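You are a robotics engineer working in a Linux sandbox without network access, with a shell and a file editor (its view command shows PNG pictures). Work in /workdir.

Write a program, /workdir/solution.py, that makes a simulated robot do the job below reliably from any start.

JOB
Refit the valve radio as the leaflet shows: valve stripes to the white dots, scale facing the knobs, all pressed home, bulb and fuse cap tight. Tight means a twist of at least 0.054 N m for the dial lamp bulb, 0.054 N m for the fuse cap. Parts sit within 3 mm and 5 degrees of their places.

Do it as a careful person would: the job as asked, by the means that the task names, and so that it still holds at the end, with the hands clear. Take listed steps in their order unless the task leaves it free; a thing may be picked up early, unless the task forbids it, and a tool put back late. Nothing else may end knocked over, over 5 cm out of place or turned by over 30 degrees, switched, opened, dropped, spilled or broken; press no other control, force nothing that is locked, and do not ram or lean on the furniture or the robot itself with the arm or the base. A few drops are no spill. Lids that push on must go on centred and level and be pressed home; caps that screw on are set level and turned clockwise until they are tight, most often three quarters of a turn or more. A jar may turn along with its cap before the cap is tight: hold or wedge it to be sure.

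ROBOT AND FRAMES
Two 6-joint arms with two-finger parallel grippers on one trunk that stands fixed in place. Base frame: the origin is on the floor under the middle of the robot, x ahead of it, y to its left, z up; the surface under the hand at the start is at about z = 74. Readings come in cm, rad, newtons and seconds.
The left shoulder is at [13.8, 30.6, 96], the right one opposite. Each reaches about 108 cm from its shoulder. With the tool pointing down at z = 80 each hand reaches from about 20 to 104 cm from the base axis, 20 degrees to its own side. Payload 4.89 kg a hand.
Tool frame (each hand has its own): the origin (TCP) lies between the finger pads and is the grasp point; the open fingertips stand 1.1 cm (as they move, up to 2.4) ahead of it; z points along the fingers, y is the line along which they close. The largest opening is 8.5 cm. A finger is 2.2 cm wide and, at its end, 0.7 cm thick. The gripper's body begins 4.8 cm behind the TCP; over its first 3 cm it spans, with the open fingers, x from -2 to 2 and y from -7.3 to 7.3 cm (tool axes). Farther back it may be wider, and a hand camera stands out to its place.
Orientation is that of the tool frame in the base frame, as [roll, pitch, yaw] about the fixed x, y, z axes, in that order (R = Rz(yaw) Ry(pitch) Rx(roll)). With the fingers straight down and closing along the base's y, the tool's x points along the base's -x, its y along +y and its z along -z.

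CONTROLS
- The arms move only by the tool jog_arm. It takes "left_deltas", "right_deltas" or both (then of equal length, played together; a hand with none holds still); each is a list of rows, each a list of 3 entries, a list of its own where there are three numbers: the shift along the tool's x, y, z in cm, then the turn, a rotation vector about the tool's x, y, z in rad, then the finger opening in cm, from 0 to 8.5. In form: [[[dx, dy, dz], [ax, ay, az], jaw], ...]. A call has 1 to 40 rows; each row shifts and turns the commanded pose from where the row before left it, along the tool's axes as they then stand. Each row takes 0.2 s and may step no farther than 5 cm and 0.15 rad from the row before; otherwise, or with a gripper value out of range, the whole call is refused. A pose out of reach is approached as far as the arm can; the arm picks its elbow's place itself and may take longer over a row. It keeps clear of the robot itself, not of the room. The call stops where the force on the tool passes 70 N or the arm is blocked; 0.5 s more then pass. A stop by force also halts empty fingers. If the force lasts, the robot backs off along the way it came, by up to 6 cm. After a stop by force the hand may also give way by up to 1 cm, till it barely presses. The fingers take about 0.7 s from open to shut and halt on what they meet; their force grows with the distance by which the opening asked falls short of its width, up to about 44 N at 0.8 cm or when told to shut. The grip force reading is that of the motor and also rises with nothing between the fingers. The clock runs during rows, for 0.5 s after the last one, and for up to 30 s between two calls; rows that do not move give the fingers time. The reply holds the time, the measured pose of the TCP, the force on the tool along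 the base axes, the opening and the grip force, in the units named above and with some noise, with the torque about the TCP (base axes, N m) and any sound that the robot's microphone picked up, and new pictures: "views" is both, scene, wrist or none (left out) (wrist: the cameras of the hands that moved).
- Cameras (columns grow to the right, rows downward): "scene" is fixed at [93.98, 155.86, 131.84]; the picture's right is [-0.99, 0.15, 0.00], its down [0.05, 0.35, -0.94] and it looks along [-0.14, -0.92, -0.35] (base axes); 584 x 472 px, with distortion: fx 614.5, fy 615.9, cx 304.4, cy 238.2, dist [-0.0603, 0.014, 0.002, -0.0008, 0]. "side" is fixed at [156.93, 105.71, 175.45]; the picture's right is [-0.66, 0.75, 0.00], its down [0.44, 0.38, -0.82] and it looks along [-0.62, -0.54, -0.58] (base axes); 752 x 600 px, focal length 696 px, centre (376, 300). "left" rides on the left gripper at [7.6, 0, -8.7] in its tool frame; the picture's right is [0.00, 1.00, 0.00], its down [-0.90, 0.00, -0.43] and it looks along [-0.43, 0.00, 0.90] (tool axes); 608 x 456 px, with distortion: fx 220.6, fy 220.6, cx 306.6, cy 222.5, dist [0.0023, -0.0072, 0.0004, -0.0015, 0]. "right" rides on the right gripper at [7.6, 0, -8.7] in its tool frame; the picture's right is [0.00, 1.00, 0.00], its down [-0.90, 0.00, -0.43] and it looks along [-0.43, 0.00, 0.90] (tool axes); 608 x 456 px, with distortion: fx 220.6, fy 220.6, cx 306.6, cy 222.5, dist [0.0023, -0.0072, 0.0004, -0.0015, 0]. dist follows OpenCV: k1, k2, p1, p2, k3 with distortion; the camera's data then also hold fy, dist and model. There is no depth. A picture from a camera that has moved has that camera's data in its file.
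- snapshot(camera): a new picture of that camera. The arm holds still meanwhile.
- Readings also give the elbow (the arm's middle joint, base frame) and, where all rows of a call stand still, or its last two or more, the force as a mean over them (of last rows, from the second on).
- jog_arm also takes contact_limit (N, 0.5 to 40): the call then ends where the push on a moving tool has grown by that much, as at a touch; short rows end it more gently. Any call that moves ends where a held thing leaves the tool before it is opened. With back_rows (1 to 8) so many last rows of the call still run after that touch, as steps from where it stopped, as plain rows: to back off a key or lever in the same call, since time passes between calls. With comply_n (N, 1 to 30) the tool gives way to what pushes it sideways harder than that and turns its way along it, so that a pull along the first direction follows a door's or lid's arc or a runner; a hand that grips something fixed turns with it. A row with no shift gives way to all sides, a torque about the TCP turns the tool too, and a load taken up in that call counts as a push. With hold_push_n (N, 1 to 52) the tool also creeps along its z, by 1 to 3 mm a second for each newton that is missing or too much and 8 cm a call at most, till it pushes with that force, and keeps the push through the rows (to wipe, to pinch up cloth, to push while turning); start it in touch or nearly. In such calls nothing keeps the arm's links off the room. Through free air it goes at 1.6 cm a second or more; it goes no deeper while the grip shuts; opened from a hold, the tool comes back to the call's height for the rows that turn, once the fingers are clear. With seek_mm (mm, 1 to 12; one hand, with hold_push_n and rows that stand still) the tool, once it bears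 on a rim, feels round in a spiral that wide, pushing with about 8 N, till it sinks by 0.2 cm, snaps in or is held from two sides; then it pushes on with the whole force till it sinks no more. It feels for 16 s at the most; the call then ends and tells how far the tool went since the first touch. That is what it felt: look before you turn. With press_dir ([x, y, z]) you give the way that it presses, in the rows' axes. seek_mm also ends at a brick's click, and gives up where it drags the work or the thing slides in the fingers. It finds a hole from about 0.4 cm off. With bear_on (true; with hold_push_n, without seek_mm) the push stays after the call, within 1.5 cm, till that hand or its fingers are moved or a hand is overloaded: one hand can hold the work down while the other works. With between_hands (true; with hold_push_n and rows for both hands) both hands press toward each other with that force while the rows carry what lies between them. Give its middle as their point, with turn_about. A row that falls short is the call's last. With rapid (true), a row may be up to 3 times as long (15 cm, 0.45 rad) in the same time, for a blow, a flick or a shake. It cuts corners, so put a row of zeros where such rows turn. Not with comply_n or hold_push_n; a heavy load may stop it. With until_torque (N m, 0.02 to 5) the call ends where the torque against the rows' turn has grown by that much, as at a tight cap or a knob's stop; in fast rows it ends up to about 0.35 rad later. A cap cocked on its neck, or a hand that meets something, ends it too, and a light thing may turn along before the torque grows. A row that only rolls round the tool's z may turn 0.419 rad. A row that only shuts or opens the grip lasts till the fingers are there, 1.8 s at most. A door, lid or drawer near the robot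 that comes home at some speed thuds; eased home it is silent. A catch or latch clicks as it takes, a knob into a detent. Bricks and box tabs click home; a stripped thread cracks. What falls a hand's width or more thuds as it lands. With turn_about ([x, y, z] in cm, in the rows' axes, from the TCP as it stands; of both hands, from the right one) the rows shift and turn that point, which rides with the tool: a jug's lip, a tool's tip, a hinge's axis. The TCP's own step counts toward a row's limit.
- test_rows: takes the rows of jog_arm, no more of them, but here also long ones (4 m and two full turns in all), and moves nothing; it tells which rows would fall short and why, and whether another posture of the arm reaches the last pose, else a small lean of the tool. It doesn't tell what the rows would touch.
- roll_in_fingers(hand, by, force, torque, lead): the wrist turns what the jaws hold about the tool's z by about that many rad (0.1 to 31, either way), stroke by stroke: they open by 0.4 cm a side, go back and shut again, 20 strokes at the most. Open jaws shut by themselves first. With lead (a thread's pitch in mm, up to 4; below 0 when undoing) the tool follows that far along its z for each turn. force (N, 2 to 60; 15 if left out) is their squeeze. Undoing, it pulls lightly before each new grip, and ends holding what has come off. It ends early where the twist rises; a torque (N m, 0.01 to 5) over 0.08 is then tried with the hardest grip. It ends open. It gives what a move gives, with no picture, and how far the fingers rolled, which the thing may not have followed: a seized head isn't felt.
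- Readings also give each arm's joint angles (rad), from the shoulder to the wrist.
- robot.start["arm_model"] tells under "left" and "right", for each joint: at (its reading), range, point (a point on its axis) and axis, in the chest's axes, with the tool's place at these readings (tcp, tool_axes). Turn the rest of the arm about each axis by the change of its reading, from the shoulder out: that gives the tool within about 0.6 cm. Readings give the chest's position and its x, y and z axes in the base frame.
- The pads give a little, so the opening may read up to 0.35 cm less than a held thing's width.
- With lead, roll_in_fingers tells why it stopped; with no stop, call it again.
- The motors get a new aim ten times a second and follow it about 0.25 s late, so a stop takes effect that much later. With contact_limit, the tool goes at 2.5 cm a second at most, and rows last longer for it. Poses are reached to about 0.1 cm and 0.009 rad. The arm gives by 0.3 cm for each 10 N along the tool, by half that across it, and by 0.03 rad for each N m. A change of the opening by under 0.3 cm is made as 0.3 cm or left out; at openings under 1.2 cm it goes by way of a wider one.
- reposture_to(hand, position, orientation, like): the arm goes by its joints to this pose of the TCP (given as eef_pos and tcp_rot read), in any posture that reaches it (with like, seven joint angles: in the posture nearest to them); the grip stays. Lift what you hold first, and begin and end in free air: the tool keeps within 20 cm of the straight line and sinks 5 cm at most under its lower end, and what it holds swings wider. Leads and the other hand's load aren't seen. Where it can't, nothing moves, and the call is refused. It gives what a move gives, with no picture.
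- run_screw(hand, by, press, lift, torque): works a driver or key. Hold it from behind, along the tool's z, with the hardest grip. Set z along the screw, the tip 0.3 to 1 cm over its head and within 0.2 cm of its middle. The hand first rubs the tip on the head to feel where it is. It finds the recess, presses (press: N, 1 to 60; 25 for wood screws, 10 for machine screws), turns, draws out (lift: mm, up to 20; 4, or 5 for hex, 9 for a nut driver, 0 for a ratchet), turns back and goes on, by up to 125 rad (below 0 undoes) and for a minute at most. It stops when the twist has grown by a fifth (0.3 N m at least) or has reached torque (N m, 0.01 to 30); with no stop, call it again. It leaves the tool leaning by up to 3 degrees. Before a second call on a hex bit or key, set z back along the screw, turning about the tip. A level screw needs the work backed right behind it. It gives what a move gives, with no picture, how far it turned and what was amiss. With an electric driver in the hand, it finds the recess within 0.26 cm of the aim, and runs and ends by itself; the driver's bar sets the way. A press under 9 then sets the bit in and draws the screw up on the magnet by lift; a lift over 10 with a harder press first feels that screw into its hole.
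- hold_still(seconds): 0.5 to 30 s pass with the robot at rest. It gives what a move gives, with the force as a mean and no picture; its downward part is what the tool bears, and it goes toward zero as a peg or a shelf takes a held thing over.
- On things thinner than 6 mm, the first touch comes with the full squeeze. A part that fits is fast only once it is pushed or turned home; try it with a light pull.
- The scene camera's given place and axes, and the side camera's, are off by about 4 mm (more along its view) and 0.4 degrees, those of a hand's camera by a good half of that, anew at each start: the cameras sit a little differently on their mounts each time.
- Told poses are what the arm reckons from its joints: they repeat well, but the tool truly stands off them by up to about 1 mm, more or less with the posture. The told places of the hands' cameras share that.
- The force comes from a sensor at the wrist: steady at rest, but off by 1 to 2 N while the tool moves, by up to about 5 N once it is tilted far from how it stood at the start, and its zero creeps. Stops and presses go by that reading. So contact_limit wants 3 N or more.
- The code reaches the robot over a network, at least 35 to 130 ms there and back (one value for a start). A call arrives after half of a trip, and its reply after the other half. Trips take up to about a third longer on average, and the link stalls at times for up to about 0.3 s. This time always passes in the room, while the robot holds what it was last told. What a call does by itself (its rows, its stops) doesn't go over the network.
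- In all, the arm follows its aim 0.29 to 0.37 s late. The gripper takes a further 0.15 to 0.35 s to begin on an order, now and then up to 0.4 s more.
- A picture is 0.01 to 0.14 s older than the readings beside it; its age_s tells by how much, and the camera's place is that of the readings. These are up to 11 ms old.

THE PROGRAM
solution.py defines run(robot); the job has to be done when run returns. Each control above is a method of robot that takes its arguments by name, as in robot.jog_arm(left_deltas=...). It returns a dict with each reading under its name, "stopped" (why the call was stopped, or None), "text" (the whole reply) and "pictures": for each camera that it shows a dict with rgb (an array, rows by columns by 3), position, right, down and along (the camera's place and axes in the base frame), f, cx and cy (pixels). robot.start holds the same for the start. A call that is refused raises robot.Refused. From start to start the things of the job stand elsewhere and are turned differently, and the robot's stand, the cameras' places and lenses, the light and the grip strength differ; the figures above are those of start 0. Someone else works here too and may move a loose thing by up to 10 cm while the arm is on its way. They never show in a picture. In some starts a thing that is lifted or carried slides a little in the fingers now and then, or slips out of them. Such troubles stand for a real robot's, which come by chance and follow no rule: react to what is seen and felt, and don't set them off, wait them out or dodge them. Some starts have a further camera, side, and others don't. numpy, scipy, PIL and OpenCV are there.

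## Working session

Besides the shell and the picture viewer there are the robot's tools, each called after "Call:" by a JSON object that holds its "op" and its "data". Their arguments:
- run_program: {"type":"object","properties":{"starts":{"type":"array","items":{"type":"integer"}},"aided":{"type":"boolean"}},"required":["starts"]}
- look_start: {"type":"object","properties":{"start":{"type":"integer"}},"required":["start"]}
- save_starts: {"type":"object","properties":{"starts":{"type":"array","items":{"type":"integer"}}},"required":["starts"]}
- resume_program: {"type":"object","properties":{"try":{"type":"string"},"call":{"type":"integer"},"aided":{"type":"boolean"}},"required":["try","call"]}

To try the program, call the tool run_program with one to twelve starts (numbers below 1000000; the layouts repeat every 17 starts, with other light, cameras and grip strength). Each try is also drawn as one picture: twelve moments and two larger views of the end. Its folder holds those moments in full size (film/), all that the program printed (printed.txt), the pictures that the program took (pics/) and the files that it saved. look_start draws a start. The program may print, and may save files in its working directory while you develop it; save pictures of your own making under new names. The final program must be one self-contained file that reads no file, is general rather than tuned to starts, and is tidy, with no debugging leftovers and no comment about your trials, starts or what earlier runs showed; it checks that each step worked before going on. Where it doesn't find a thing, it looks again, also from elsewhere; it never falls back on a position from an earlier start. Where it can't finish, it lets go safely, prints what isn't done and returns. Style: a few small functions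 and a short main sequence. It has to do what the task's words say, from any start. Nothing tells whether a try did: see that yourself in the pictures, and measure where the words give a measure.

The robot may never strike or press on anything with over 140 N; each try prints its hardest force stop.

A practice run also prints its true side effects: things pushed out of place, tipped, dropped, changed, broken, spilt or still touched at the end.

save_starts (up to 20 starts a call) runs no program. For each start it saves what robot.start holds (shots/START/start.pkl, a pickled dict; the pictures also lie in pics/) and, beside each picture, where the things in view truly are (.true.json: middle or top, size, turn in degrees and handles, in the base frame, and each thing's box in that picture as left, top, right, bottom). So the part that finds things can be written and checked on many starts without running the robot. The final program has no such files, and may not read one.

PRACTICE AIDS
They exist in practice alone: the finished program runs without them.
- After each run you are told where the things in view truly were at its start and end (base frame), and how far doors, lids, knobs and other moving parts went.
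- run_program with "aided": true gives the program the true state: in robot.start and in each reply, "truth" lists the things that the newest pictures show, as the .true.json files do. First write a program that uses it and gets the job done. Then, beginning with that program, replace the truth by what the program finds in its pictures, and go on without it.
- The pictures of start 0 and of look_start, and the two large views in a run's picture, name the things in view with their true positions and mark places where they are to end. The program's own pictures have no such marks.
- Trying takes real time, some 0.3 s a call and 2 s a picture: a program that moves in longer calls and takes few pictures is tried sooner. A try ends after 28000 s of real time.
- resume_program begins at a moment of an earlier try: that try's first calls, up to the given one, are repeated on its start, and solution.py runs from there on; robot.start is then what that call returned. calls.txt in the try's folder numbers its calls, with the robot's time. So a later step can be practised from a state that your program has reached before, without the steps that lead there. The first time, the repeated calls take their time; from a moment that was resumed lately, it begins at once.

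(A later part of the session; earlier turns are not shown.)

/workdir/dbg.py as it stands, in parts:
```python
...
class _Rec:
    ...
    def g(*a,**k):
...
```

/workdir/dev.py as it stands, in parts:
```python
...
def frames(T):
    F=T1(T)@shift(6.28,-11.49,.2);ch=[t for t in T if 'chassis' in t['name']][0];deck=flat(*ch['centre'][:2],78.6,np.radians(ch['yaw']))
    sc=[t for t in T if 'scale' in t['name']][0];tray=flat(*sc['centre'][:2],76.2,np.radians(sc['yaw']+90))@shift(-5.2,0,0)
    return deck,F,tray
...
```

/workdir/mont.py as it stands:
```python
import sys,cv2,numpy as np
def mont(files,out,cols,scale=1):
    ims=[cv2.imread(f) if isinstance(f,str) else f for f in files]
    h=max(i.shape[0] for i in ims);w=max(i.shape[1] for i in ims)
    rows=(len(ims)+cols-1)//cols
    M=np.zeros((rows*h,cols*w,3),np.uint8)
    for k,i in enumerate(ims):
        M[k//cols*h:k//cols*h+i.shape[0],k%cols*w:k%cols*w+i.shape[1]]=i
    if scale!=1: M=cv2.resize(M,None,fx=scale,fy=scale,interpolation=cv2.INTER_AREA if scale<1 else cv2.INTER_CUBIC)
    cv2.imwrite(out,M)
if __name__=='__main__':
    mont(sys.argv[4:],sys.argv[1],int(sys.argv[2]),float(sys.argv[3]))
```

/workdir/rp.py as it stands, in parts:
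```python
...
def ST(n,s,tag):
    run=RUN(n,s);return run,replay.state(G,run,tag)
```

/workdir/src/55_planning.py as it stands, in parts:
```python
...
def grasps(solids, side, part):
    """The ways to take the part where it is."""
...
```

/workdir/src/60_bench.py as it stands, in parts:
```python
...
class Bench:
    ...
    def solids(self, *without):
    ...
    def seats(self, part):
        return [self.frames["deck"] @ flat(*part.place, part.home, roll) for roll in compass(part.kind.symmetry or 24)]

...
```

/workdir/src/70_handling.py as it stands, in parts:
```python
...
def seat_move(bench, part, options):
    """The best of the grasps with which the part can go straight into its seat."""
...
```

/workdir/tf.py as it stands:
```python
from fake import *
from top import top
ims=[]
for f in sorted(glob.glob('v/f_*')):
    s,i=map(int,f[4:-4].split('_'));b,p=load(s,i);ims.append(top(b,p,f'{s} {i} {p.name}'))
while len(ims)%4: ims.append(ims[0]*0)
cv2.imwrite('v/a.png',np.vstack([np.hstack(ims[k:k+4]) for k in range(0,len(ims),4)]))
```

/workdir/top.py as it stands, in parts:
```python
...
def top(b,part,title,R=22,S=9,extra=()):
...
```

Call:
{"op": "run_program", "data": {"starts": [56,57,58,61], "aided": true}}

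```text
start 56: the program ran to its end; ended at 2644 s after 1353 calls; force stops 0; side effects: none; picture: runs/031_start56/film.png
truly, at the start (base frame, cm): radio chassis middle [72.0, -36.8, 78.8], turned 180.0 degrees; mains fuse middle [42.0, -22.3, 76.4], turned 179.0 degrees; tuning scale middle [35.7, -27.2, 81.2], turned 89.0 degrees; rectifier valve middle [103.1, -12.6, 75.5], turned 175.0 degrees; output valve middle [90.9, -18.7, 75.5], turned 78.0 degrees; detector valve middle [82.0, -18.9, 75.4], turned -38.0 degrees; amplifier valve middle [80.9, -50.8, 75.4], turned 48.0 degrees; mixer valve middle [90.3, -12.6, 75.4], turned 118.0 degrees; square coil can middle [103.3, -48.8, 75.5], turned -24.0 degrees; square coil can middle [83.6, -13.6, 75.5], turned 56.0 degrees; smoothing capacitor middle [70.8, -14.5, 75.5], turned -66.0 degrees; voltage plug middle [111.0, -47.5, 75.0], turned 72.0 degrees; telescopic aerial middle [107.9, -42.6, 80.1], turned -91.0 degrees; round screening can middle [46.9, -38.8, 79.5], turned 179.0 degrees; round screening can middle [40.7, -38.7, 79.5], turned 179.0 degrees; control knob middle [46.8, -32.8, 77.1], turned 179.0 degrees
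truly, at the end (base frame, cm): radio chassis middle [72.0, -36.7, 78.8], turned 180.0 degrees; tuning scale middle [68.9, -46.7, 83.6], turned -180.0 degrees; rectifier valve middle [85.0, -35.5, 81.9], turned -90.0 degrees; output valve middle [78.5, -35.5, 81.6], turned -91.0 degrees; detector valve middle [72.0, -35.5, 81.0], turned -90.0 degrees; amplifier valve middle [65.5, -35.5, 81.0], turned -89.0 degrees; mixer valve middle [59.0, -35.5, 81.0], turned -90.0 degrees; square coil can middle [63.0, -41.9, 80.8], turned 90.0 degrees; square coil can middle [69.5, -41.9, 80.8], turned 90.0 degrees; smoothing capacitor middle [76.7, -41.9, 80.9], turned 90.0 degrees; voltage plug middle [111.0, -47.5, 75.0], turned 72.0 degrees; telescopic aerial middle [87.0, -46.2, 82.4], turned 179.0 degrees; round screening can middle [59.0, -35.5, 82.0], turned -180.0 degrees; round screening can middle [65.5, -35.5, 82.0], turned -165.0 degrees; control knob middle [59.0, -28.5, 79.9], turned -135.0 degrees; control knob middle [72.0, -28.5, 79.9], turned -165.0 degrees
plug: the fingers can't get at it
plug: the fingers can't get at it
plug: the fingers can't get at it
plug: the fingers can't get at it
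failed ['plug']
calls 1353 time 2643.9 cpu 174

start 57: the program ran to its end; ended at 2652 s after 1442 calls; force stops 0; side effects: none; picture: runs/031_start57/film.png
truly, at the start (base frame, cm): radio chassis middle [73.4, 28.5, 78.8], turned -135.0 degrees; mains fuse middle [45.0, 14.6, 76.4], turned -136.0 degrees; tuning scale middle [44.1, 6.7, 81.2], turned 134.0 degrees; rectifier valve middle [107.9, 53.1, 75.5], turned 129.0 degrees; output valve middle [97.4, 56.4, 79.3], turned -45.0 degrees; detector valve middle [104.8, 43.0, 75.4], turned 121.0 degrees; amplifier valve middle [102.5, 36.5, 75.4], turned -6.0 degrees; mixer valve middle [89.6, 71.1, 75.4], turned -150.0 degrees; square coil can middle [75.9, 51.9, 75.5], turned 116.0 degrees; square coil can middle [77.0, 65.0, 75.5], turned 44.0 degrees; smoothing capacitor middle [64.0, 48.7, 75.5], turned -87.0 degrees; voltage plug middle [86.9, 42.4, 75.0], turned -62.0 degrees; telescopic aerial middle [102.7, 51.1, 80.1], turned -45.0 degrees; round screening can middle [60.3, 6.4, 79.5], turned -136.0 degrees; round screening can middle [55.8, 2.1, 79.5], turned -136.0 degrees; control knob middle [56.0, 10.6, 77.1], turned -136.0 degrees
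truly, at the end (base frame, cm): radio chassis middle [73.3, 28.5, 78.8], turned -135.0 degrees; tuning scale middle [78.3, 19.3, 83.6], turned -135.0 degrees; rectifier valve middle [81.7, 38.5, 81.9], turned -46.0 degrees; output valve middle [77.0, 34.0, 81.6], turned -45.0 degrees; detector valve middle [72.5, 29.3, 81.0], turned -45.0 degrees; amplifier valve middle [67.8, 24.8, 81.0], turned -45.0 degrees; mixer valve middle [63.3, 20.1, 81.0], turned -45.0 degrees; square coil can middle [75.2, 23.1, 80.8], turned 135.0 degrees; square coil can middle [70.6, 18.5, 80.8], turned 135.0 degrees; smoothing capacitor middle [80.4, 28.2, 80.9], turned 135.0 degrees; voltage plug middle [73.0, 39.5, 79.1], turned 135.0 degrees; telescopic aerial middle [90.6, 32.4, 82.4], turned -104.0 degrees; round screening can middle [63.3, 20.1, 82.0], turned -150.0 degrees; round screening can middle [67.9, 24.7, 82.0], turned -104.0 degrees; control knob middle [62.9, 29.7, 79.9], turned -120.0 degrees; control knob middle [58.3, 25.1, 79.9], turned -105.0 degrees
failed []
calls 1442 time 2651.8 cpu 212

start 58: the program ran to its end; ended at 4197 s after 2192 calls; force stops 0; side effects: none; picture: runs/031_start58/film.png
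truly, at the start (base frame, cm): radio chassis middle [64.9, 35.4, 78.8], turned 135.0 degrees; mains fuse middle [47.0, 20.4, 76.4], turned -141.0 degrees; tuning scale middle [45.3, 12.6, 81.2], turned 129.0 degrees; rectifier valve middle [103.8, 49.3, 75.5], turned -128.0 degrees; output valve middle [83.3, 47.7, 75.5], turned 108.0 degrees; detector valve middle [82.1, 40.9, 75.4], turned -14.0 degrees; amplifier valve middle [107.6, 60.5, 75.4], turned -168.0 degrees; mixer valve middle [69.1, 56.3, 75.4], turned 173.0 degrees; square coil can middle [97.5, 42.1, 75.5], turned 95.0 degrees; square coil can middle [109.0, 54.1, 75.5], turned 87.0 degrees; smoothing capacitor middle [75.3, 57.6, 75.5], turned 38.0 degrees; voltage plug middle [98.7, 69.0, 75.0], turned -135.0 degrees; telescopic aerial middle [102.7, 58.2, 80.1], turned -45.0 degrees; round screening can middle [61.4, 10.9, 79.5], turned -141.0 degrees; round screening can middle [56.5, 6.9, 79.5], turned -141.0 degrees; control knob middle [57.5, 15.4, 77.1], turned -141.0 degrees
truly, at the end (base frame, cm): radio chassis middle [65.0, 35.4, 78.8], turned 135.0 degrees; mains fuse middle [88.1, 39.6, 75.6], turned -110.0 degrees; tuning scale middle [55.8, 30.5, 83.6], turned 135.0 degrees; rectifier valve middle [75.0, 27.1, 81.9], turned -134.0 degrees; output valve middle [70.4, 31.7, 81.6], turned -135.0 degrees; detector valve middle [65.9, 36.3, 81.0], turned -135.0 degrees; amplifier valve middle [61.2, 40.8, 81.0], turned -134.0 degrees; mixer valve middle [56.7, 45.4, 81.0], turned -135.0 degrees; square coil can middle [59.5, 33.5, 80.8], turned 45.0 degrees; square coil can middle [54.9, 38.1, 80.8], turned 45.0 degrees; smoothing capacitor middle [64.7, 28.3, 80.9], turned -135.0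 degrees; voltage plug middle [76.0, 35.8, 79.1], turned 45.0 degrees; telescopic aerial middle [68.9, 18.1, 82.4], turned -45.0 degrees; round screening can middle [56.6, 45.5, 82.0], turned -135.0 degrees; round screening can middle [61.2, 40.9, 82.0], turned -126.0 degrees; control knob middle [70.8, 41.2, 79.9], turned -106.0 degrees
bulb: the fingers can't get at it
bulb: the fingers can't get at it
bulb: the fingers can't get at it
bulb: the fingers can't get at it
screening can: it does not show clearly
failed ['bulb', 'fuse']
calls 2192 time 4197.0 cpu 732

start 61: the program ran to its end; ended at 2778 s after 1533 calls; force stops 0; side effects: none; picture: runs/031_start61/film.png
truly, at the start (base frame, cm): radio chassis middle [76.9, 24.9, 78.8], turned -135.0 degrees; mains fuse middle [53.4, 2.8, 76.4], turned -142.0 degrees; tuning scale middle [51.5, -4.9, 81.2], turned 128.0 degrees; rectifier valve middle [95.2, 22.6, 75.5], turned -134.0 degrees; output valve middle [101.0, 52.9, 79.3], turned -45.0 degrees; detector valve middle [103.7, 56.2, 75.4], turned -127.0 degrees; amplifier valve middle [101.6, 35.5, 75.4], turned 118.0 degrees; mixer valve middle [75.4, 45.4, 75.4], turned 70.0 degrees; square coil can middle [72.0, 54.6, 75.5], turned 133.0 degrees; square coil can middle [83.8, 65.5, 75.5], turned -122.0 degrees; smoothing capacitor middle [110.9, 41.0, 75.5], turned -35.0 degrees; voltage plug middle [57.4, 39.2, 75.0], turned -70.0 degrees; telescopic aerial middle [106.3, 47.6, 80.1], turned -45.0 degrees; round screening can middle [67.6, -7.1, 79.5], turned -142.0 degrees; round screening can middle [62.6, -10.9, 79.5], turned -142.0 degrees; control knob middle [63.7, -2.4, 77.1], turned -142.0 degrees
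truly, at the end (base frame, cm): radio chassis middle [76.9, 24.9, 78.8], turned -135.0 degrees; tuning scale middle [81.8, 15.7, 83.6], turned -135.0 degrees; rectifier valve middle [85.2, 35.0, 81.9], turned -45.0 degrees; output valve middle [80.6, 30.4, 81.6], turned -45.0 degrees; detector valve middle [76.0, 25.8, 81.0], turned -45.0 degrees; amplifier valve middle [71.4, 21.2, 81.0], turned -45.0 degrees; mixer valve middle [66.8, 16.6, 81.0], turned -45.0 degrees; square coil can middle [74.2, 14.9, 80.8], turned 135.0 degrees; square coil can middle [78.8, 19.5, 80.8], turned 135.0 degrees; smoothing capacitor middle [83.9, 24.7, 80.9], turned -45.0 degrees; voltage plug middle [76.5, 35.9, 79.1], turned 135.0 degrees; telescopic aerial middle [94.2, 28.9, 82.4], turned -90.0 degrees; round screening can middle [66.8, 16.6, 82.0], turned -150.0 degrees; round screening can middle [71.4, 21.2, 82.0], turned -105.0 degrees; control knob middle [66.5, 26.2, 79.9], turned -120.0 degrees; control knob middle [61.9, 21.6, 79.9], turned -105.0 degrees
capacitor: the arm was stopped on its way (stopped in row 13 (left hand): the held thing left the tool; the commanded pose is now the measured one)
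output: the arm was stopped on its way (stopped in row 4 (left hand): the held thing left the tool; the commanded pose is now the measured one)
failed []
calls 1533 time 2777.5 cpu 169
```

```bash
cd /workdir; cat pl.sh; W=230 ./pl.sh 31 58 5 70
```

```text
#!/bin/bash
# pl.sh RUN START N [lines]: log of part N (survey listings dropped)
sed -n "/fit #$3 /,/fit #$(($3+1)) /p" runs/$(printf %03d $1)_start$2/log.txt | grep -v '^      *[a-z]' | sed 's/ c *[0-9]* / /; s/  */ /g; s/Bench.find_parts ->/found/; s/roll_known/rk/; s/ up yaw/ y/g; s/ tilt0.0)/)/g; s/hold change/dh/' | grep -v 'measure_load $\| inspect [a-z]\| pick tilt\| recover $' | sed "s/np.float64//g; s/9999999[0-9]*//g" | cut -c1-${W:-170} | head -${4:-40}
 444 755s fit #5 bulb
 448 762s found bulb (46.71 1.13 74.62 ax121 el0) r0.70 
 448 762s inspect -> (46.71 1.13 74.62 ax121 el0) rk True 
 448 762s next_move -> 0 options; None seat=True
 448 762s drag_plan -> None
 448 762s in_the_way -> screening can
 452 773s found screening can (56.43 6.89 76.20 y-0) r0.43 err[-0.07 -0.01 0.05] tyaw-141.0 ttilt0
 452 773s inspect -> (56.43 6.89 76.20 y-0) rk True err[-0.07 -0.01 0.05] tyaw-141.0 ttilt0
 452 773s next_move -> 1816 options; tilt0 z4.3 x0.0 w4.00 sl0.7 c0.4 goal(76.53 55.34 74.00 y30) seat=False
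 454 781s close_in -> True (56.44 6.93 76.20 y-0) err[-0.06 0.03 0.05] tyaw-141.0 ttilt0
 465 797s pick -> True open 3.91
 466 802s set_in ('(76.53 55.34 74.00 y30)', [0.0, 0.6, 2.2, 2.2])
 477 816s ease_down -> height 0.00 lever [ 2.14 -1.43] at [76.55 55.31 78.27]
 478 816s ease_down -> height 0.00 lever [ 2.14 -1.07] at [76.54 55.31 78.27]
 484 829s found bulb (46.64 1.09 74.62 ax119 el0) r0.74 
 484 829s inspect -> (46.64 1.09 74.62 ax119 el0) rk True 
 484 829s next_move -> 0 options; None seat=True
 484 829s drag_plan -> None
 484 829s in_the_way -> knob
 488 840s found knob (53.04 11.96 76.20 y-141) r0.68 err[-4.46 -3.44 -0. ] tyaw-141.0 ttilt0
 488 840s inspect -> (53.04 11.96 76.20 y-141) rk True err[-4.46 -3.44 -0. ] tyaw-141.0 ttilt0
 488 840s next_move -> 712 options; tilt0 z2.8 x0.0 w3.04 sl0.7 c0.9 goal(71.16 10.31 74.00 y-141) seat=False
 490 846s close_in -> True (53.05 11.95 76.20 y-141) err[-4.45 -3.45 -0. ] tyaw-141.0 ttilt0
 501 862s pick -> True open 2.99
 502 865s set_in ('(71.16 10.31 74.00 y-141)', [0.0, 0.6, 2.2, 2.2])
 513 879s ease_down -> height -0.05 lever [1.72 2.07] at [71.14 10.3 76.72]
 514 880s ease_down -> height -0.05 lever [0.71 2.5 ] at [71.14 10.3 76.72]
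 520 890s found bulb (46.69 1.10 74.62 ax120 el0) r0.71 
 520 890s inspect -> (46.69 1.10 74.62 ax120 el0) rk True 
 520 890s next_move -> 0 options; None seat=True
 520 890s drag_plan -> None
 520 890s in_the_way -> knob
 524 900s found knob (52.12 17.85 76.20 y-141) r0.70 err[-5.38 2.45 -0. ] tyaw-141.0 ttilt0
 524 900s inspect -> (52.12 17.85 76.20 y-141) rk True err[-5.38 2.45 -0. ] tyaw-141.0 ttilt0
 524 900s next_move -> 664 options; tilt0 z2.8 x0.0 w3.04 sl0.7 c0.9 goal(80.66 19.70 74.00 y-141) seat=False
 526 906s close_in -> True (52.13 17.86 76.20 y-141) err[-5.37 2.46 -0. ] tyaw-141.0 ttilt0
 537 922s pick -> True open 2.96
 538 926s set_in ('(80.66 19.70 74.00 y-141)', [0.0, 0.6, 2.2, 2.2])
 546 937s ease_down -> height 0.01 lever [-0.88 0.29] at [80.64 19.68 76.78]
 547 938s ease_down -> height 0.01 lever [0. 1.11] at [80.64 19.68 76.78]
 553 948s found bulb (46.71 1.10 74.62 ax121 el0) r0.66 
 553 948s inspect -> (46.71 1.10 74.62 ax121 el0) rk True 
 553 948s next_move -> 0 options; None seat=True
 553 948s drag_plan -> None
 553 948s in_the_way -> knob
 557 959s found knob (57.34 15.40 76.20 y-141) r0.69 err[-0.16 0. -0. ] tyaw-141.0 ttilt0
 557 959s inspect -> (57.34 15.40 76.20 y-141) rk True err[-0.16 0. -0. ] tyaw-141.0 ttilt0
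 557 959s next_move -> 337 options; tilt0 z2.8 x0.0 w3.04 sl0.7 c0.9 goal(63.92 2.92 74.00 y-141) seat=False
 559 965s close_in -> True (57.34 15.39 76.20 y-141) err[-0.16 -0.01 -0. ] tyaw-141.0 ttilt0
 570 981s pick -> True open 2.99
 571 984s set_in ('(63.92 2.92 74.00 y-141)', [0.0, 0.6, 2.2, 2.2])
 584 1000s ease_down -> height 0.01 lever [-2.41 4.14] at [63.97 2.96 76.78]
 585 1001s ease_down -> height 0.01 lever [-3.1 3.1] at [63.97 2.96 76.78]
 591 1011s found bulb (46.69 1.13 74.62 ax121 el0) r0.69 
 591 1011s inspect -> (46.69 1.13 74.62 ax121 el0) rk True 
 591 1011s next_move -> 0 options; None seat=True
 591 1011s drag_plan -> None
 591 1011s in_the_way -> screening can
 595 1022s found screening can (61.29 10.85 76.20 y-141) r0.47 err[-0.11 -0.05 0.05] tyaw-141.0 ttilt0
 595 1022s inspect -> (61.29 10.85 76.20 y-141) rk True err[-0.11 -0.05 0.05] tyaw-141.0 ttilt0
 595 1022s next_move -> 1922 options; tilt0 z4.3 x0.0 w4.00 sl0.7 c0.4 goal(85.95 24.95 74.00 y-141) seat=False
 597 1028s close_in -> True (61.30 10.86 76.20 y-141) err[-0.1 -0.04 0.05] tyaw-141.0 ttilt0
 608 1044s pick -> True open 3.94
 609 1048s set_in ('(85.95 24.95 74.00 y-141)', [0.0, 0.6, 2.2, 2.2])
 620 1062s ease_down -> height -0.04 lever [-0.67 -2.67] at [85.98 25.04 78.23]
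 621 1062s ease_down -> height -0.04 lever [-1.61 -1.29] at [85.98 25.04 78.23]
 627 1074s found bulb (46.68 1.12 74.62 ax121 el0) r0.67 
 627 1074s inspect -> (46.68 1.12 74.62 ax121 el0) rk True 
 627 1074s next_move -> 0 options; None seat=True
 627 1074s drag_plan -> None
```

```bash
cd /workdir && W=230 ./pl.sh 31 58 13 70; cat top.py; cat rp.py
```

```text
1335 2353s fit #13 fuse
1339 2361s found fuse (76.51 46.99 74.00 y-111) r0.59 err[-0.09 -0.01 0.01] tyaw-110.0 ttilt0
1339 2361s inspect -> (76.51 46.99 74.00 y-111) rk True err[-0.09 -0.01 0.01] tyaw-110.0 ttilt0
1339 2361s next_move -> 1542 options; tilt0 z3.1 x0.0 w0.58 sl0.7 c5.6 goal(85.85 41.62 74.00 y-111) seat=False
1341 2390s close_in -> True (76.48 46.96 74.00 y-111) err[-0.12 -0.04 0.01] tyaw-110.0 ttilt0
1346 2399s pick -> True open 0.61
1347 2401s set_in ('(85.85 41.62 74.00 y-111)', [0.0, 0.6, 2.2, 2.2])
1360 2417s ease_down -> height -0.00 lever [-3.57 -2.5 ] at [85.86 41.65 77.14]
1361 2418s ease_down -> height -0.00 lever [-2.86 -2.14] at [85.86 41.65 77.14]
1367 2428s found fuse (85.88 41.73 74.00 y-111) r0.54 err[-0.12 0.03 0.01] tyaw-110.0 ttilt0
1367 2428s inspect -> (85.88 41.73 74.00 y-111) rk True err[-0.12 0.03 0.01] tyaw-110.0 ttilt0
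1367 2428s next_move -> 1389 options; tilt0 z3.1 x0.0 w0.58 sl0.7 c5.6 goal(87.92 39.57 74.00 y-111) seat=False
1369 2457s close_in -> True (85.84 41.70 74.00 y-111) err[-0.16 -0. 0.01] tyaw-110.0 ttilt0
1380 2473s pick -> True open 0.61
1381 2475s set_in ('(87.92 39.57 74.00 y-111)', [0.0, 0.6, 2.2, 2.2])
1392 2488s ease_down -> height 0.01 lever [3.33 0.74] at [87.87 39.53 77.15]
1393 2490s ease_down -> height 0.01 lever [3.85 0. ] at [87.87 39.53 77.15]
1399 2500s found fuse (87.86 39.62 74.00 y-111) r0.48 err[-0.14 0.02 0.01] tyaw-110.0 ttilt0
1399 2500s inspect -> (87.86 39.62 74.00 y-111) rk True err[-0.14 0.02 0.01] tyaw-110.0 ttilt0
1399 2500s next_move -> 1358 options; tilt0 z3.1 x0.0 w0.58 sl0.7 c5.6 goal(87.92 39.57 74.00 y-111) seat=False
1401 2528s close_in -> True (87.83 39.55 74.00 y-111) err[-0.17 -0.05 0.01] tyaw-110.0 ttilt0
1409 2541s pick -> True open 0.61
1410 2543s set_in ('(87.92 39.57 74.00 y-111)', [0.0, 0.6, 2.2, 2.2])
1422 2557s ease_down -> height -0.03 lever [-0.22 -2. ] at [87.87 39.56 77.11]
1423 2558s ease_down -> height -0.03 lever [-1. -2.67] at [87.87 39.56 77.11]
1429 2568s found fuse (87.83 39.57 74.00 y-111) r0.53 err[-0.07 -0.03 0.01] tyaw-111.0 ttilt0
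1429 2568s inspect -> (87.83 39.57 74.00 y-111) rk True err[-0.07 -0.03 0.01] tyaw-111.0 ttilt0
1429 2568s next_move -> 1358 options; tilt0 z3.1 x0.0 w0.58 sl0.7 c5.6 goal(87.92 39.57 74.00 y-111) seat=False
1431 2596s close_in -> True (87.79 39.55 74.00 y-111) err[-0.11 -0.05 0.01] tyaw-111.0 ttilt0
1442 2612s pick -> True open 0.61
1443 2613s set_in ('(87.92 39.57 74.00 y-111)', [0.0, 0.6, 2.2, 2.2])
1456 2629s ease_down -> height -0.01 lever [4.14 0.69] at [87.9 39.55 77.13]
1457 2630s ease_down -> height -0.01 lever [3.79 0.34] at [87.9 39.55 77.13]
1463 2640s found fuse (87.87 39.58 74.00 y-111) r0.69 err[-0.13 -0.02 0.01] tyaw-110.0 ttilt0
1463 2640s inspect -> (87.87 39.58 74.00 y-111) rk True err[-0.13 -0.02 0.01] tyaw-110.0 ttilt0
1463 2640s next_move -> 1358 options; tilt0 z3.1 x0.0 w0.58 sl0.7 c5.6 goal(87.92 39.57 74.00 y-111) seat=False
1465 2667s close_in -> True (87.85 39.54 74.00 y-111) err[-0.15 -0.06 0.01] tyaw-110.0 ttilt0
1470 2676s pick -> True open 0.61
1471 2678s set_in ('(87.92 39.57 74.00 y-111)', [0.0, 0.6, 2.2, 2.2])
1480 2689s ease_down -> height -0.00 lever [0. 0.71] at [87.93 39.54 77.14]
1481 2690s ease_down -> height -0.00 lever [1.67 1.25] at [87.93 39.54 77.14]
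1487 2700s found fuse (87.96 39.60 74.00 y-111) r0.56 err[-0.14 0. 0.01] tyaw-110.0 ttilt0
1487 2700s inspect -> (87.96 39.60 74.00 y-111) rk True err[-0.14 0. 0.01] tyaw-110.0 ttilt0
1487 2700s next_move -> 1359 options; tilt0 z3.1 x0.0 w0.58 sl0.7 c5.6 goal(87.92 39.57 74.00 y-111) seat=False
1489 2726s close_in -> True (87.93 39.56 74.00 y-111) err[-0.17 -0.04 0.01] tyaw-110.0 ttilt0
1497 2739s pick -> True open 0.61
1498 2740s set_in ('(87.92 39.57 74.00 y-111)', [0.0, 0.6, 2.2, 2.2])
1511 2756s ease_down -> height 0.02 lever [-0.67 -2.33] at [87.97 39.63 77.16]
1512 2757s ease_down -> height 0.02 lever [-1. -1.67] at [87.97 39.63 77.16]
1518 2768s found fuse (87.92 39.67 74.00 y-111) r0.47 err[-0.18 -0.03 0.01] tyaw-110.0 ttilt0
1518 2768s inspect -> (87.92 39.67 74.00 y-111) rk True err[-0.18 -0.03 0.01] tyaw-110.0 ttilt0
1518 2768s next_move -> 1355 options; tilt0 z3.1 x0.0 w0.58 sl0.7 c5.6 goal(87.92 39.57 74.00 y-111) seat=False
1520 2796s close_in -> True (87.94 39.63 74.00 y-111) err[-0.16 -0.07 0.01] tyaw-110.0 ttilt0
1525 2805s pick -> True open 0.61
1526 2806s set_in ('(87.92 39.57 74.00 y-111)', [0.0, 0.6, 2.2, 2.2])
1538 2821s ease_down -> height -0.03 lever [ 1.94 -1.94] at [87.89 39.57 77.11]
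1539 2822s ease_down -> height -0.03 lever [ 2.22 -1.39] at [87.89 39.57 77.11]
1545 2832s found fuse (87.99 39.68 74.00 y-111) r0.52 err[-0.11 0.08 0.01] tyaw-110.0 ttilt0
1545 2832s inspect -> (87.99 39.68 74.00 y-111) rk True err[-0.11 0.08 0.01] tyaw-110.0 ttilt0
1545 2832s next_move -> 1353 options; tilt0 z3.1 x0.0 w0.58 sl0.7 c5.6 goal(87.92 39.57 74.00 y-111) seat=False
1547 2862s close_in -> True (87.97 39.62 74.00 y-111) err[-0.13 0.02 0.01] tyaw-110.0 ttilt0
1558 2878s pick -> True open 0.61
1559 2879s set_in ('(87.92 39.57 74.00 y-111)', [0.0, 0.6, 2.2, 2.2])
1567 2889s ease_down -> height 0.02 lever [3.1 2.14] at [87.8 39.53 77.16]
1568 2890s ease_down -> height 0.02 lever [6.96 1.74] at [87.81 39.53 77.16]
1574 2901s found fuse (87.82 39.63 74.00 y-111) r0.54 err[-0.08 0.03 0.01] tyaw-110.0 ttilt0
1574 2901s inspect -> (87.82 39.63 74.00 y-111) rk True err[-0.08 0.03 0.01] tyaw-110.0 ttilt0
1574 2901s next_move -> 1358 options; tilt0 z3.1 x0.0 w0.58 sl0.7 c5.6 goal(87.92 39.57 74.00 y-111) seat=False
1576 2930s close_in -> True (87.79 39.52 74.00 y-111) err[-0.11 -0.08 0.01] tyaw-110.0 ttilt0
1587 2946s pick -> True open 0.61
from rp import *
def top(b,part,title,R=22,S=9,extra=()):
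    c=part.middle if hasattr(part,'middle') else part;im=np.full((2*R*S,2*R*S,3),90,'u1')
    px=lambda p:np.round(np.stack([(c[1]-p[...,1]+R)*S,(c[0]-p[...,0]+R)*S],-1)).astype(np.int32)
    for T,half,r in sorted(b.solids(),key=lambda s:s[0][2,3]+s[1][2]):
        pts=apply(T,corners(*[(-h,h) for h in half])) if not r or r<half[0]-.01 else apply(T,lathe([(-half[2],r),(half[2],r)]))
        z=pts[:,2].max();col=(int(np.clip(120+(z-76)*12,0,255)),160,int(np.clip(220-(z-76)*12,0,255)))
        h=cv2.convexHull(px(pts));cv2.fillPoly(im,[h],col);cv2.polylines(im,[h],1,(0,0,0))
    for p in b.parts:
        if p.T is not None and not p.fitted:
            cv2.line(im,tuple(px(p.middle).tolist()),tuple(px(p.T[:3,3]).tolist()),(0,0,255) if p is part else (0,0,0),2);cv2.putText(im,p.name[:4],tuple(px(p.middle).tolist()),0,.4,(255,255,255))
    if b.rim is not None: cv2.polylines(im,[px(b.rim[:,0])],1,(0,255,0))
    for r in (92,106): cv2.circle(im,tuple(px(shoulder(b.hand.side)).tolist()),r*S,(255,255,0))
    for pts in extra:
        for u in px(pts): cv2.circle(im,tuple(u.tolist()),1,(0,255,255),-1)
    return label(im,title)
if __name__=='__main__':
    import re
    ims=[]
    for run in sorted(glob.glob('runs/029_start*')+glob.glob('runs/030_start*')):
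        L=open(run+'/log.txt').read().split('\n');seen=set()
        for j,l in enumerate(L):
            if 'fit #' in l: i=int(l.split('fit #')[1].split()[0])
            if 'drag_plan -> None' in l and i not in seen:
                seen.add(i);n=int(l.split()[0])
                tag=max(t for t in (int(f.split('_n')[-1][:-4]) for f in glob.glob(run+'/state_n*.pkl')) if t<=n)
                b=replay.state(G,run,'n%d'%tag);p=b.parts[i]
                print(run,tag,i,p.name,P(p.T),L[j-1][:100])
                if p.T is not None: ims.append(top(b,p,f'{run[-2:]} {tag} {p.name}'))
    while len(ims)%4: ims.append(ims[0]*0)
    cv2.imwrite('v/a.png',np.vstack([np.hstack(ims[k:k+4]) for k in range(0,len(ims),4)]))
import replay,numpy as np,cv2,sys,pickle,glob,time
from mont import mont
G=replay.env();globals().update({k:v for k,v in G.items() if k[:2]!='__'});P=G['_p']
def label(im,t): im=im.copy();cv2.putText(im,str(t),(3,13),0,.42,(0,0,0),3);cv2.putText(im,str(t),(3,13),0,.42,(0,255,255),1);return im
def draw(view,items=(),zoom=3,half=None,centre=None,gamma=.7):
    im=(255*(view.rgb/255)**gamma).astype('u1')[:,:,::-1]
    if half:
        c=np.round(view.project(np.array(centre,float))).astype(int);o=c-half
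        im=cv2.warpAffine(im,np.array([[1.,0,-o[0]],[0,1,-o[1]]]),(2*half,2*half))
    else:o=np.zeros(2)
    im=cv2.resize(im,None,fx=zoom,fy=zoom,interpolation=cv2.INTER_CUBIC)
    for pieces,T in items:
        pts,n=outline(view,pieces,T)
        for u in (view.project(apply(T,pts))-o+.5)*zoom-.5:
            if 0<=u[0]<im.shape[1]-1 and 0<=u[1]<im.shape[0]-1: im[int(u[1]+.5),int(u[0]+.5)]=(0,255,0)
    return im
def pk(f): return pickle.load(open(f,'rb'))
def RUN(n,s=''): return glob.glob(f'runs/{n:03d}_start{s}'+('*' if s=='' else ''))[0]
def dr(view,items=(),zoom=4,half=50,centre=None,gamma=.7):
    im=draw(view,items,zoom,half,centre,gamma);m=(im==(0,255,0)).all(-1);im[cv2.dilate(m.astype('u1'),np.ones((2,2)))>0]=(0,255,0);return im
def ST(n,s,tag):
    run=RUN(n,s);return run,replay.state(G,run,tag)
```

```bash
cd /workdir; cat > q1.py <<'E'
from rp import *
from top import top
run,b=ST(31,58,'n448');p=b.parts[5]
ims=[top(b,p,'bulb')]
print(P(p.T),{k:P(v) for k,v in b.frames.items()})
print(len(grasps(b.solids(p),1,p)))
run,b=ST(31,58,'n1339');p=b.parts[13]
ims.append(top(b,b.seats(p)[0][:3,3],'fuse'))
o=grasps(b.solids(p),1,p);print(len(o),sum(g.firm for g in o),seat_move(b,p,o))
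for q in b.parts: print(q.name,P(q.T),q.fitted)
cv2.imwrite('v/a.png',np.hstack(ims))
E
python q1.py; ls runs/031_start58/pics | head -30
```

```text
(46.71 1.13 74.62 ax121 el0) {'deck': '(64.95 35.47 78.60 up yaw135 tilt0.0)', 'rack': '(90.02 61.87 76.40 up yaw-135 tilt0.0)', 'tray': '(49.25 15.89 76.20 up yaw-141 tilt0.0)', 'leaflet': '(85.00 16.30 74.00 up yaw-136 tilt0.0)', 'spare': '(105.64 76.70 76.20 up yaw45 tilt0.0)'}
0
1542 1140 None
aerial (68.75 18.03 77.35 up yaw-135 tilt0.0) True
scale (55.69 30.43 78.60 up yaw135 tilt0.0) True
coil can (59.44 33.44 77.35 up yaw-45 tilt0.0) True
coil can (55.05 38.18 77.35 up yaw-45 tilt0.0) True
capacitor (64.60 28.29 77.35 up yaw-45 tilt0.0) True
bulb (46.55 1.08 74.62 ax117 el0) False
detector (65.78 36.24 77.35 up yaw135 tilt0.0) True
output (70.37 31.64 77.35 up yaw135 tilt0.0) True
rectifier (74.96 27.04 77.35 up yaw135 tilt0.0) True
mixer (56.60 45.45 77.35 up yaw135 tilt0.0) True
amplifier (61.19 40.85 77.35 up yaw135 tilt0.0) True
screening can (56.57 45.31 78.65 up yaw-135 tilt0.0) True
screening can (61.19 40.85 78.65 up yaw-15 tilt0.0) True
fuse (76.51 46.99 74.00 up yaw-111 tilt0.0) False
plug (97.33 67.79 75.00 ax44 el0) False
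fuse cap (75.42 14.41 74.00 up yaw159 tilt0.0) False
knob (63.93 2.92 74.00 up yaw-141 tilt0.0) False
knob (71.07 10.25 74.00 up yaw-141 tilt0.0) False
knob (80.68 19.65 74.00 up yaw-0 tilt0.0) False
000_left.json
000_left.png
000_right.json
000_right.png
000_scene.json
000_scene.png
000_side.json
000_side.png
003_right.json
003_right.png
007_right.json
007_right.png
011_left.json
011_left.png
014_left.json
014_left.png
019_left.json
019_left.png
023_left.json
023_left.png
025_left.json
025_left.png
028_left.json
028_left.png
030_left.json
030_left.png
033_left.json
033_left.png
035_left.json
035_left.png
```

View /workdir/v/a.png

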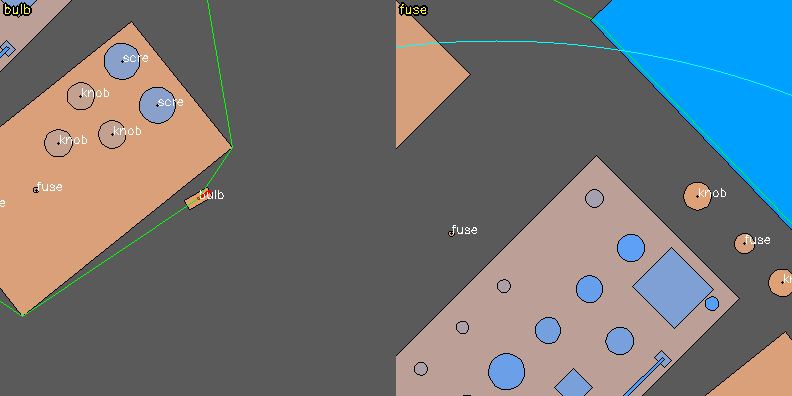

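```bash
cd /workdir && python -c "
import cv2,numpy as np
a=[cv2.imread(f'runs/031_start{s}/pics/000_scene.png') for s in (56,58)]
b=[cv2.imread(f'runs/031_start{s}/pics/{n}') for s,n in ((58,'011_left.png'),(58,'014_left.png'))]
cv2.imwrite('v/a.png',np.vstack([np.hstack(a),np.hstack([cv2.resize(x,(584,472)) for x in b])]))"; rm -f v/f_*; python fake.py 5 14; python tf.py; cp v/a.png v/b.png;  python -c "
import cv2,numpy as np
a=[cv2.imread(f'runs/031_start{s}/pics/000_scene.png') for s in (56,58)]
b=[cv2.imread(f'runs/031_start{s}/pics/{n}') for s,n in ((58,'011_left.png'),(58,'014_left.png'))]
cv2.imwrite('v/a.png',np.vstack([np.hstack(a),np.hstack([cv2.resize(x,(584,472)) for x in b])]))"
```

```text
5 aer:40 sca:15 coi:60 coi:75,30 cap:50,15 bul:scr0,75,60,s1.5 det:60,15 out:90,50,15 rec:130,30,0 mix:60,15 amp:drag2,75,60,15 scr:15 plu:!an't get at it,!an't get at it,FAIL fus:0,s2.0 kno:15 t659 cpu91
14 aer:30 coi:30 coi:90,30 cap:30,0 bul:60,s1.5 det:30,0 out:drag10,drag10,75,50,0 rec:60,0 mix:60,0 amp:90,30,0 plu:!ay for the arm,!ay for the arm,FAIL fus:0,s2.6 t594 cpu44
```

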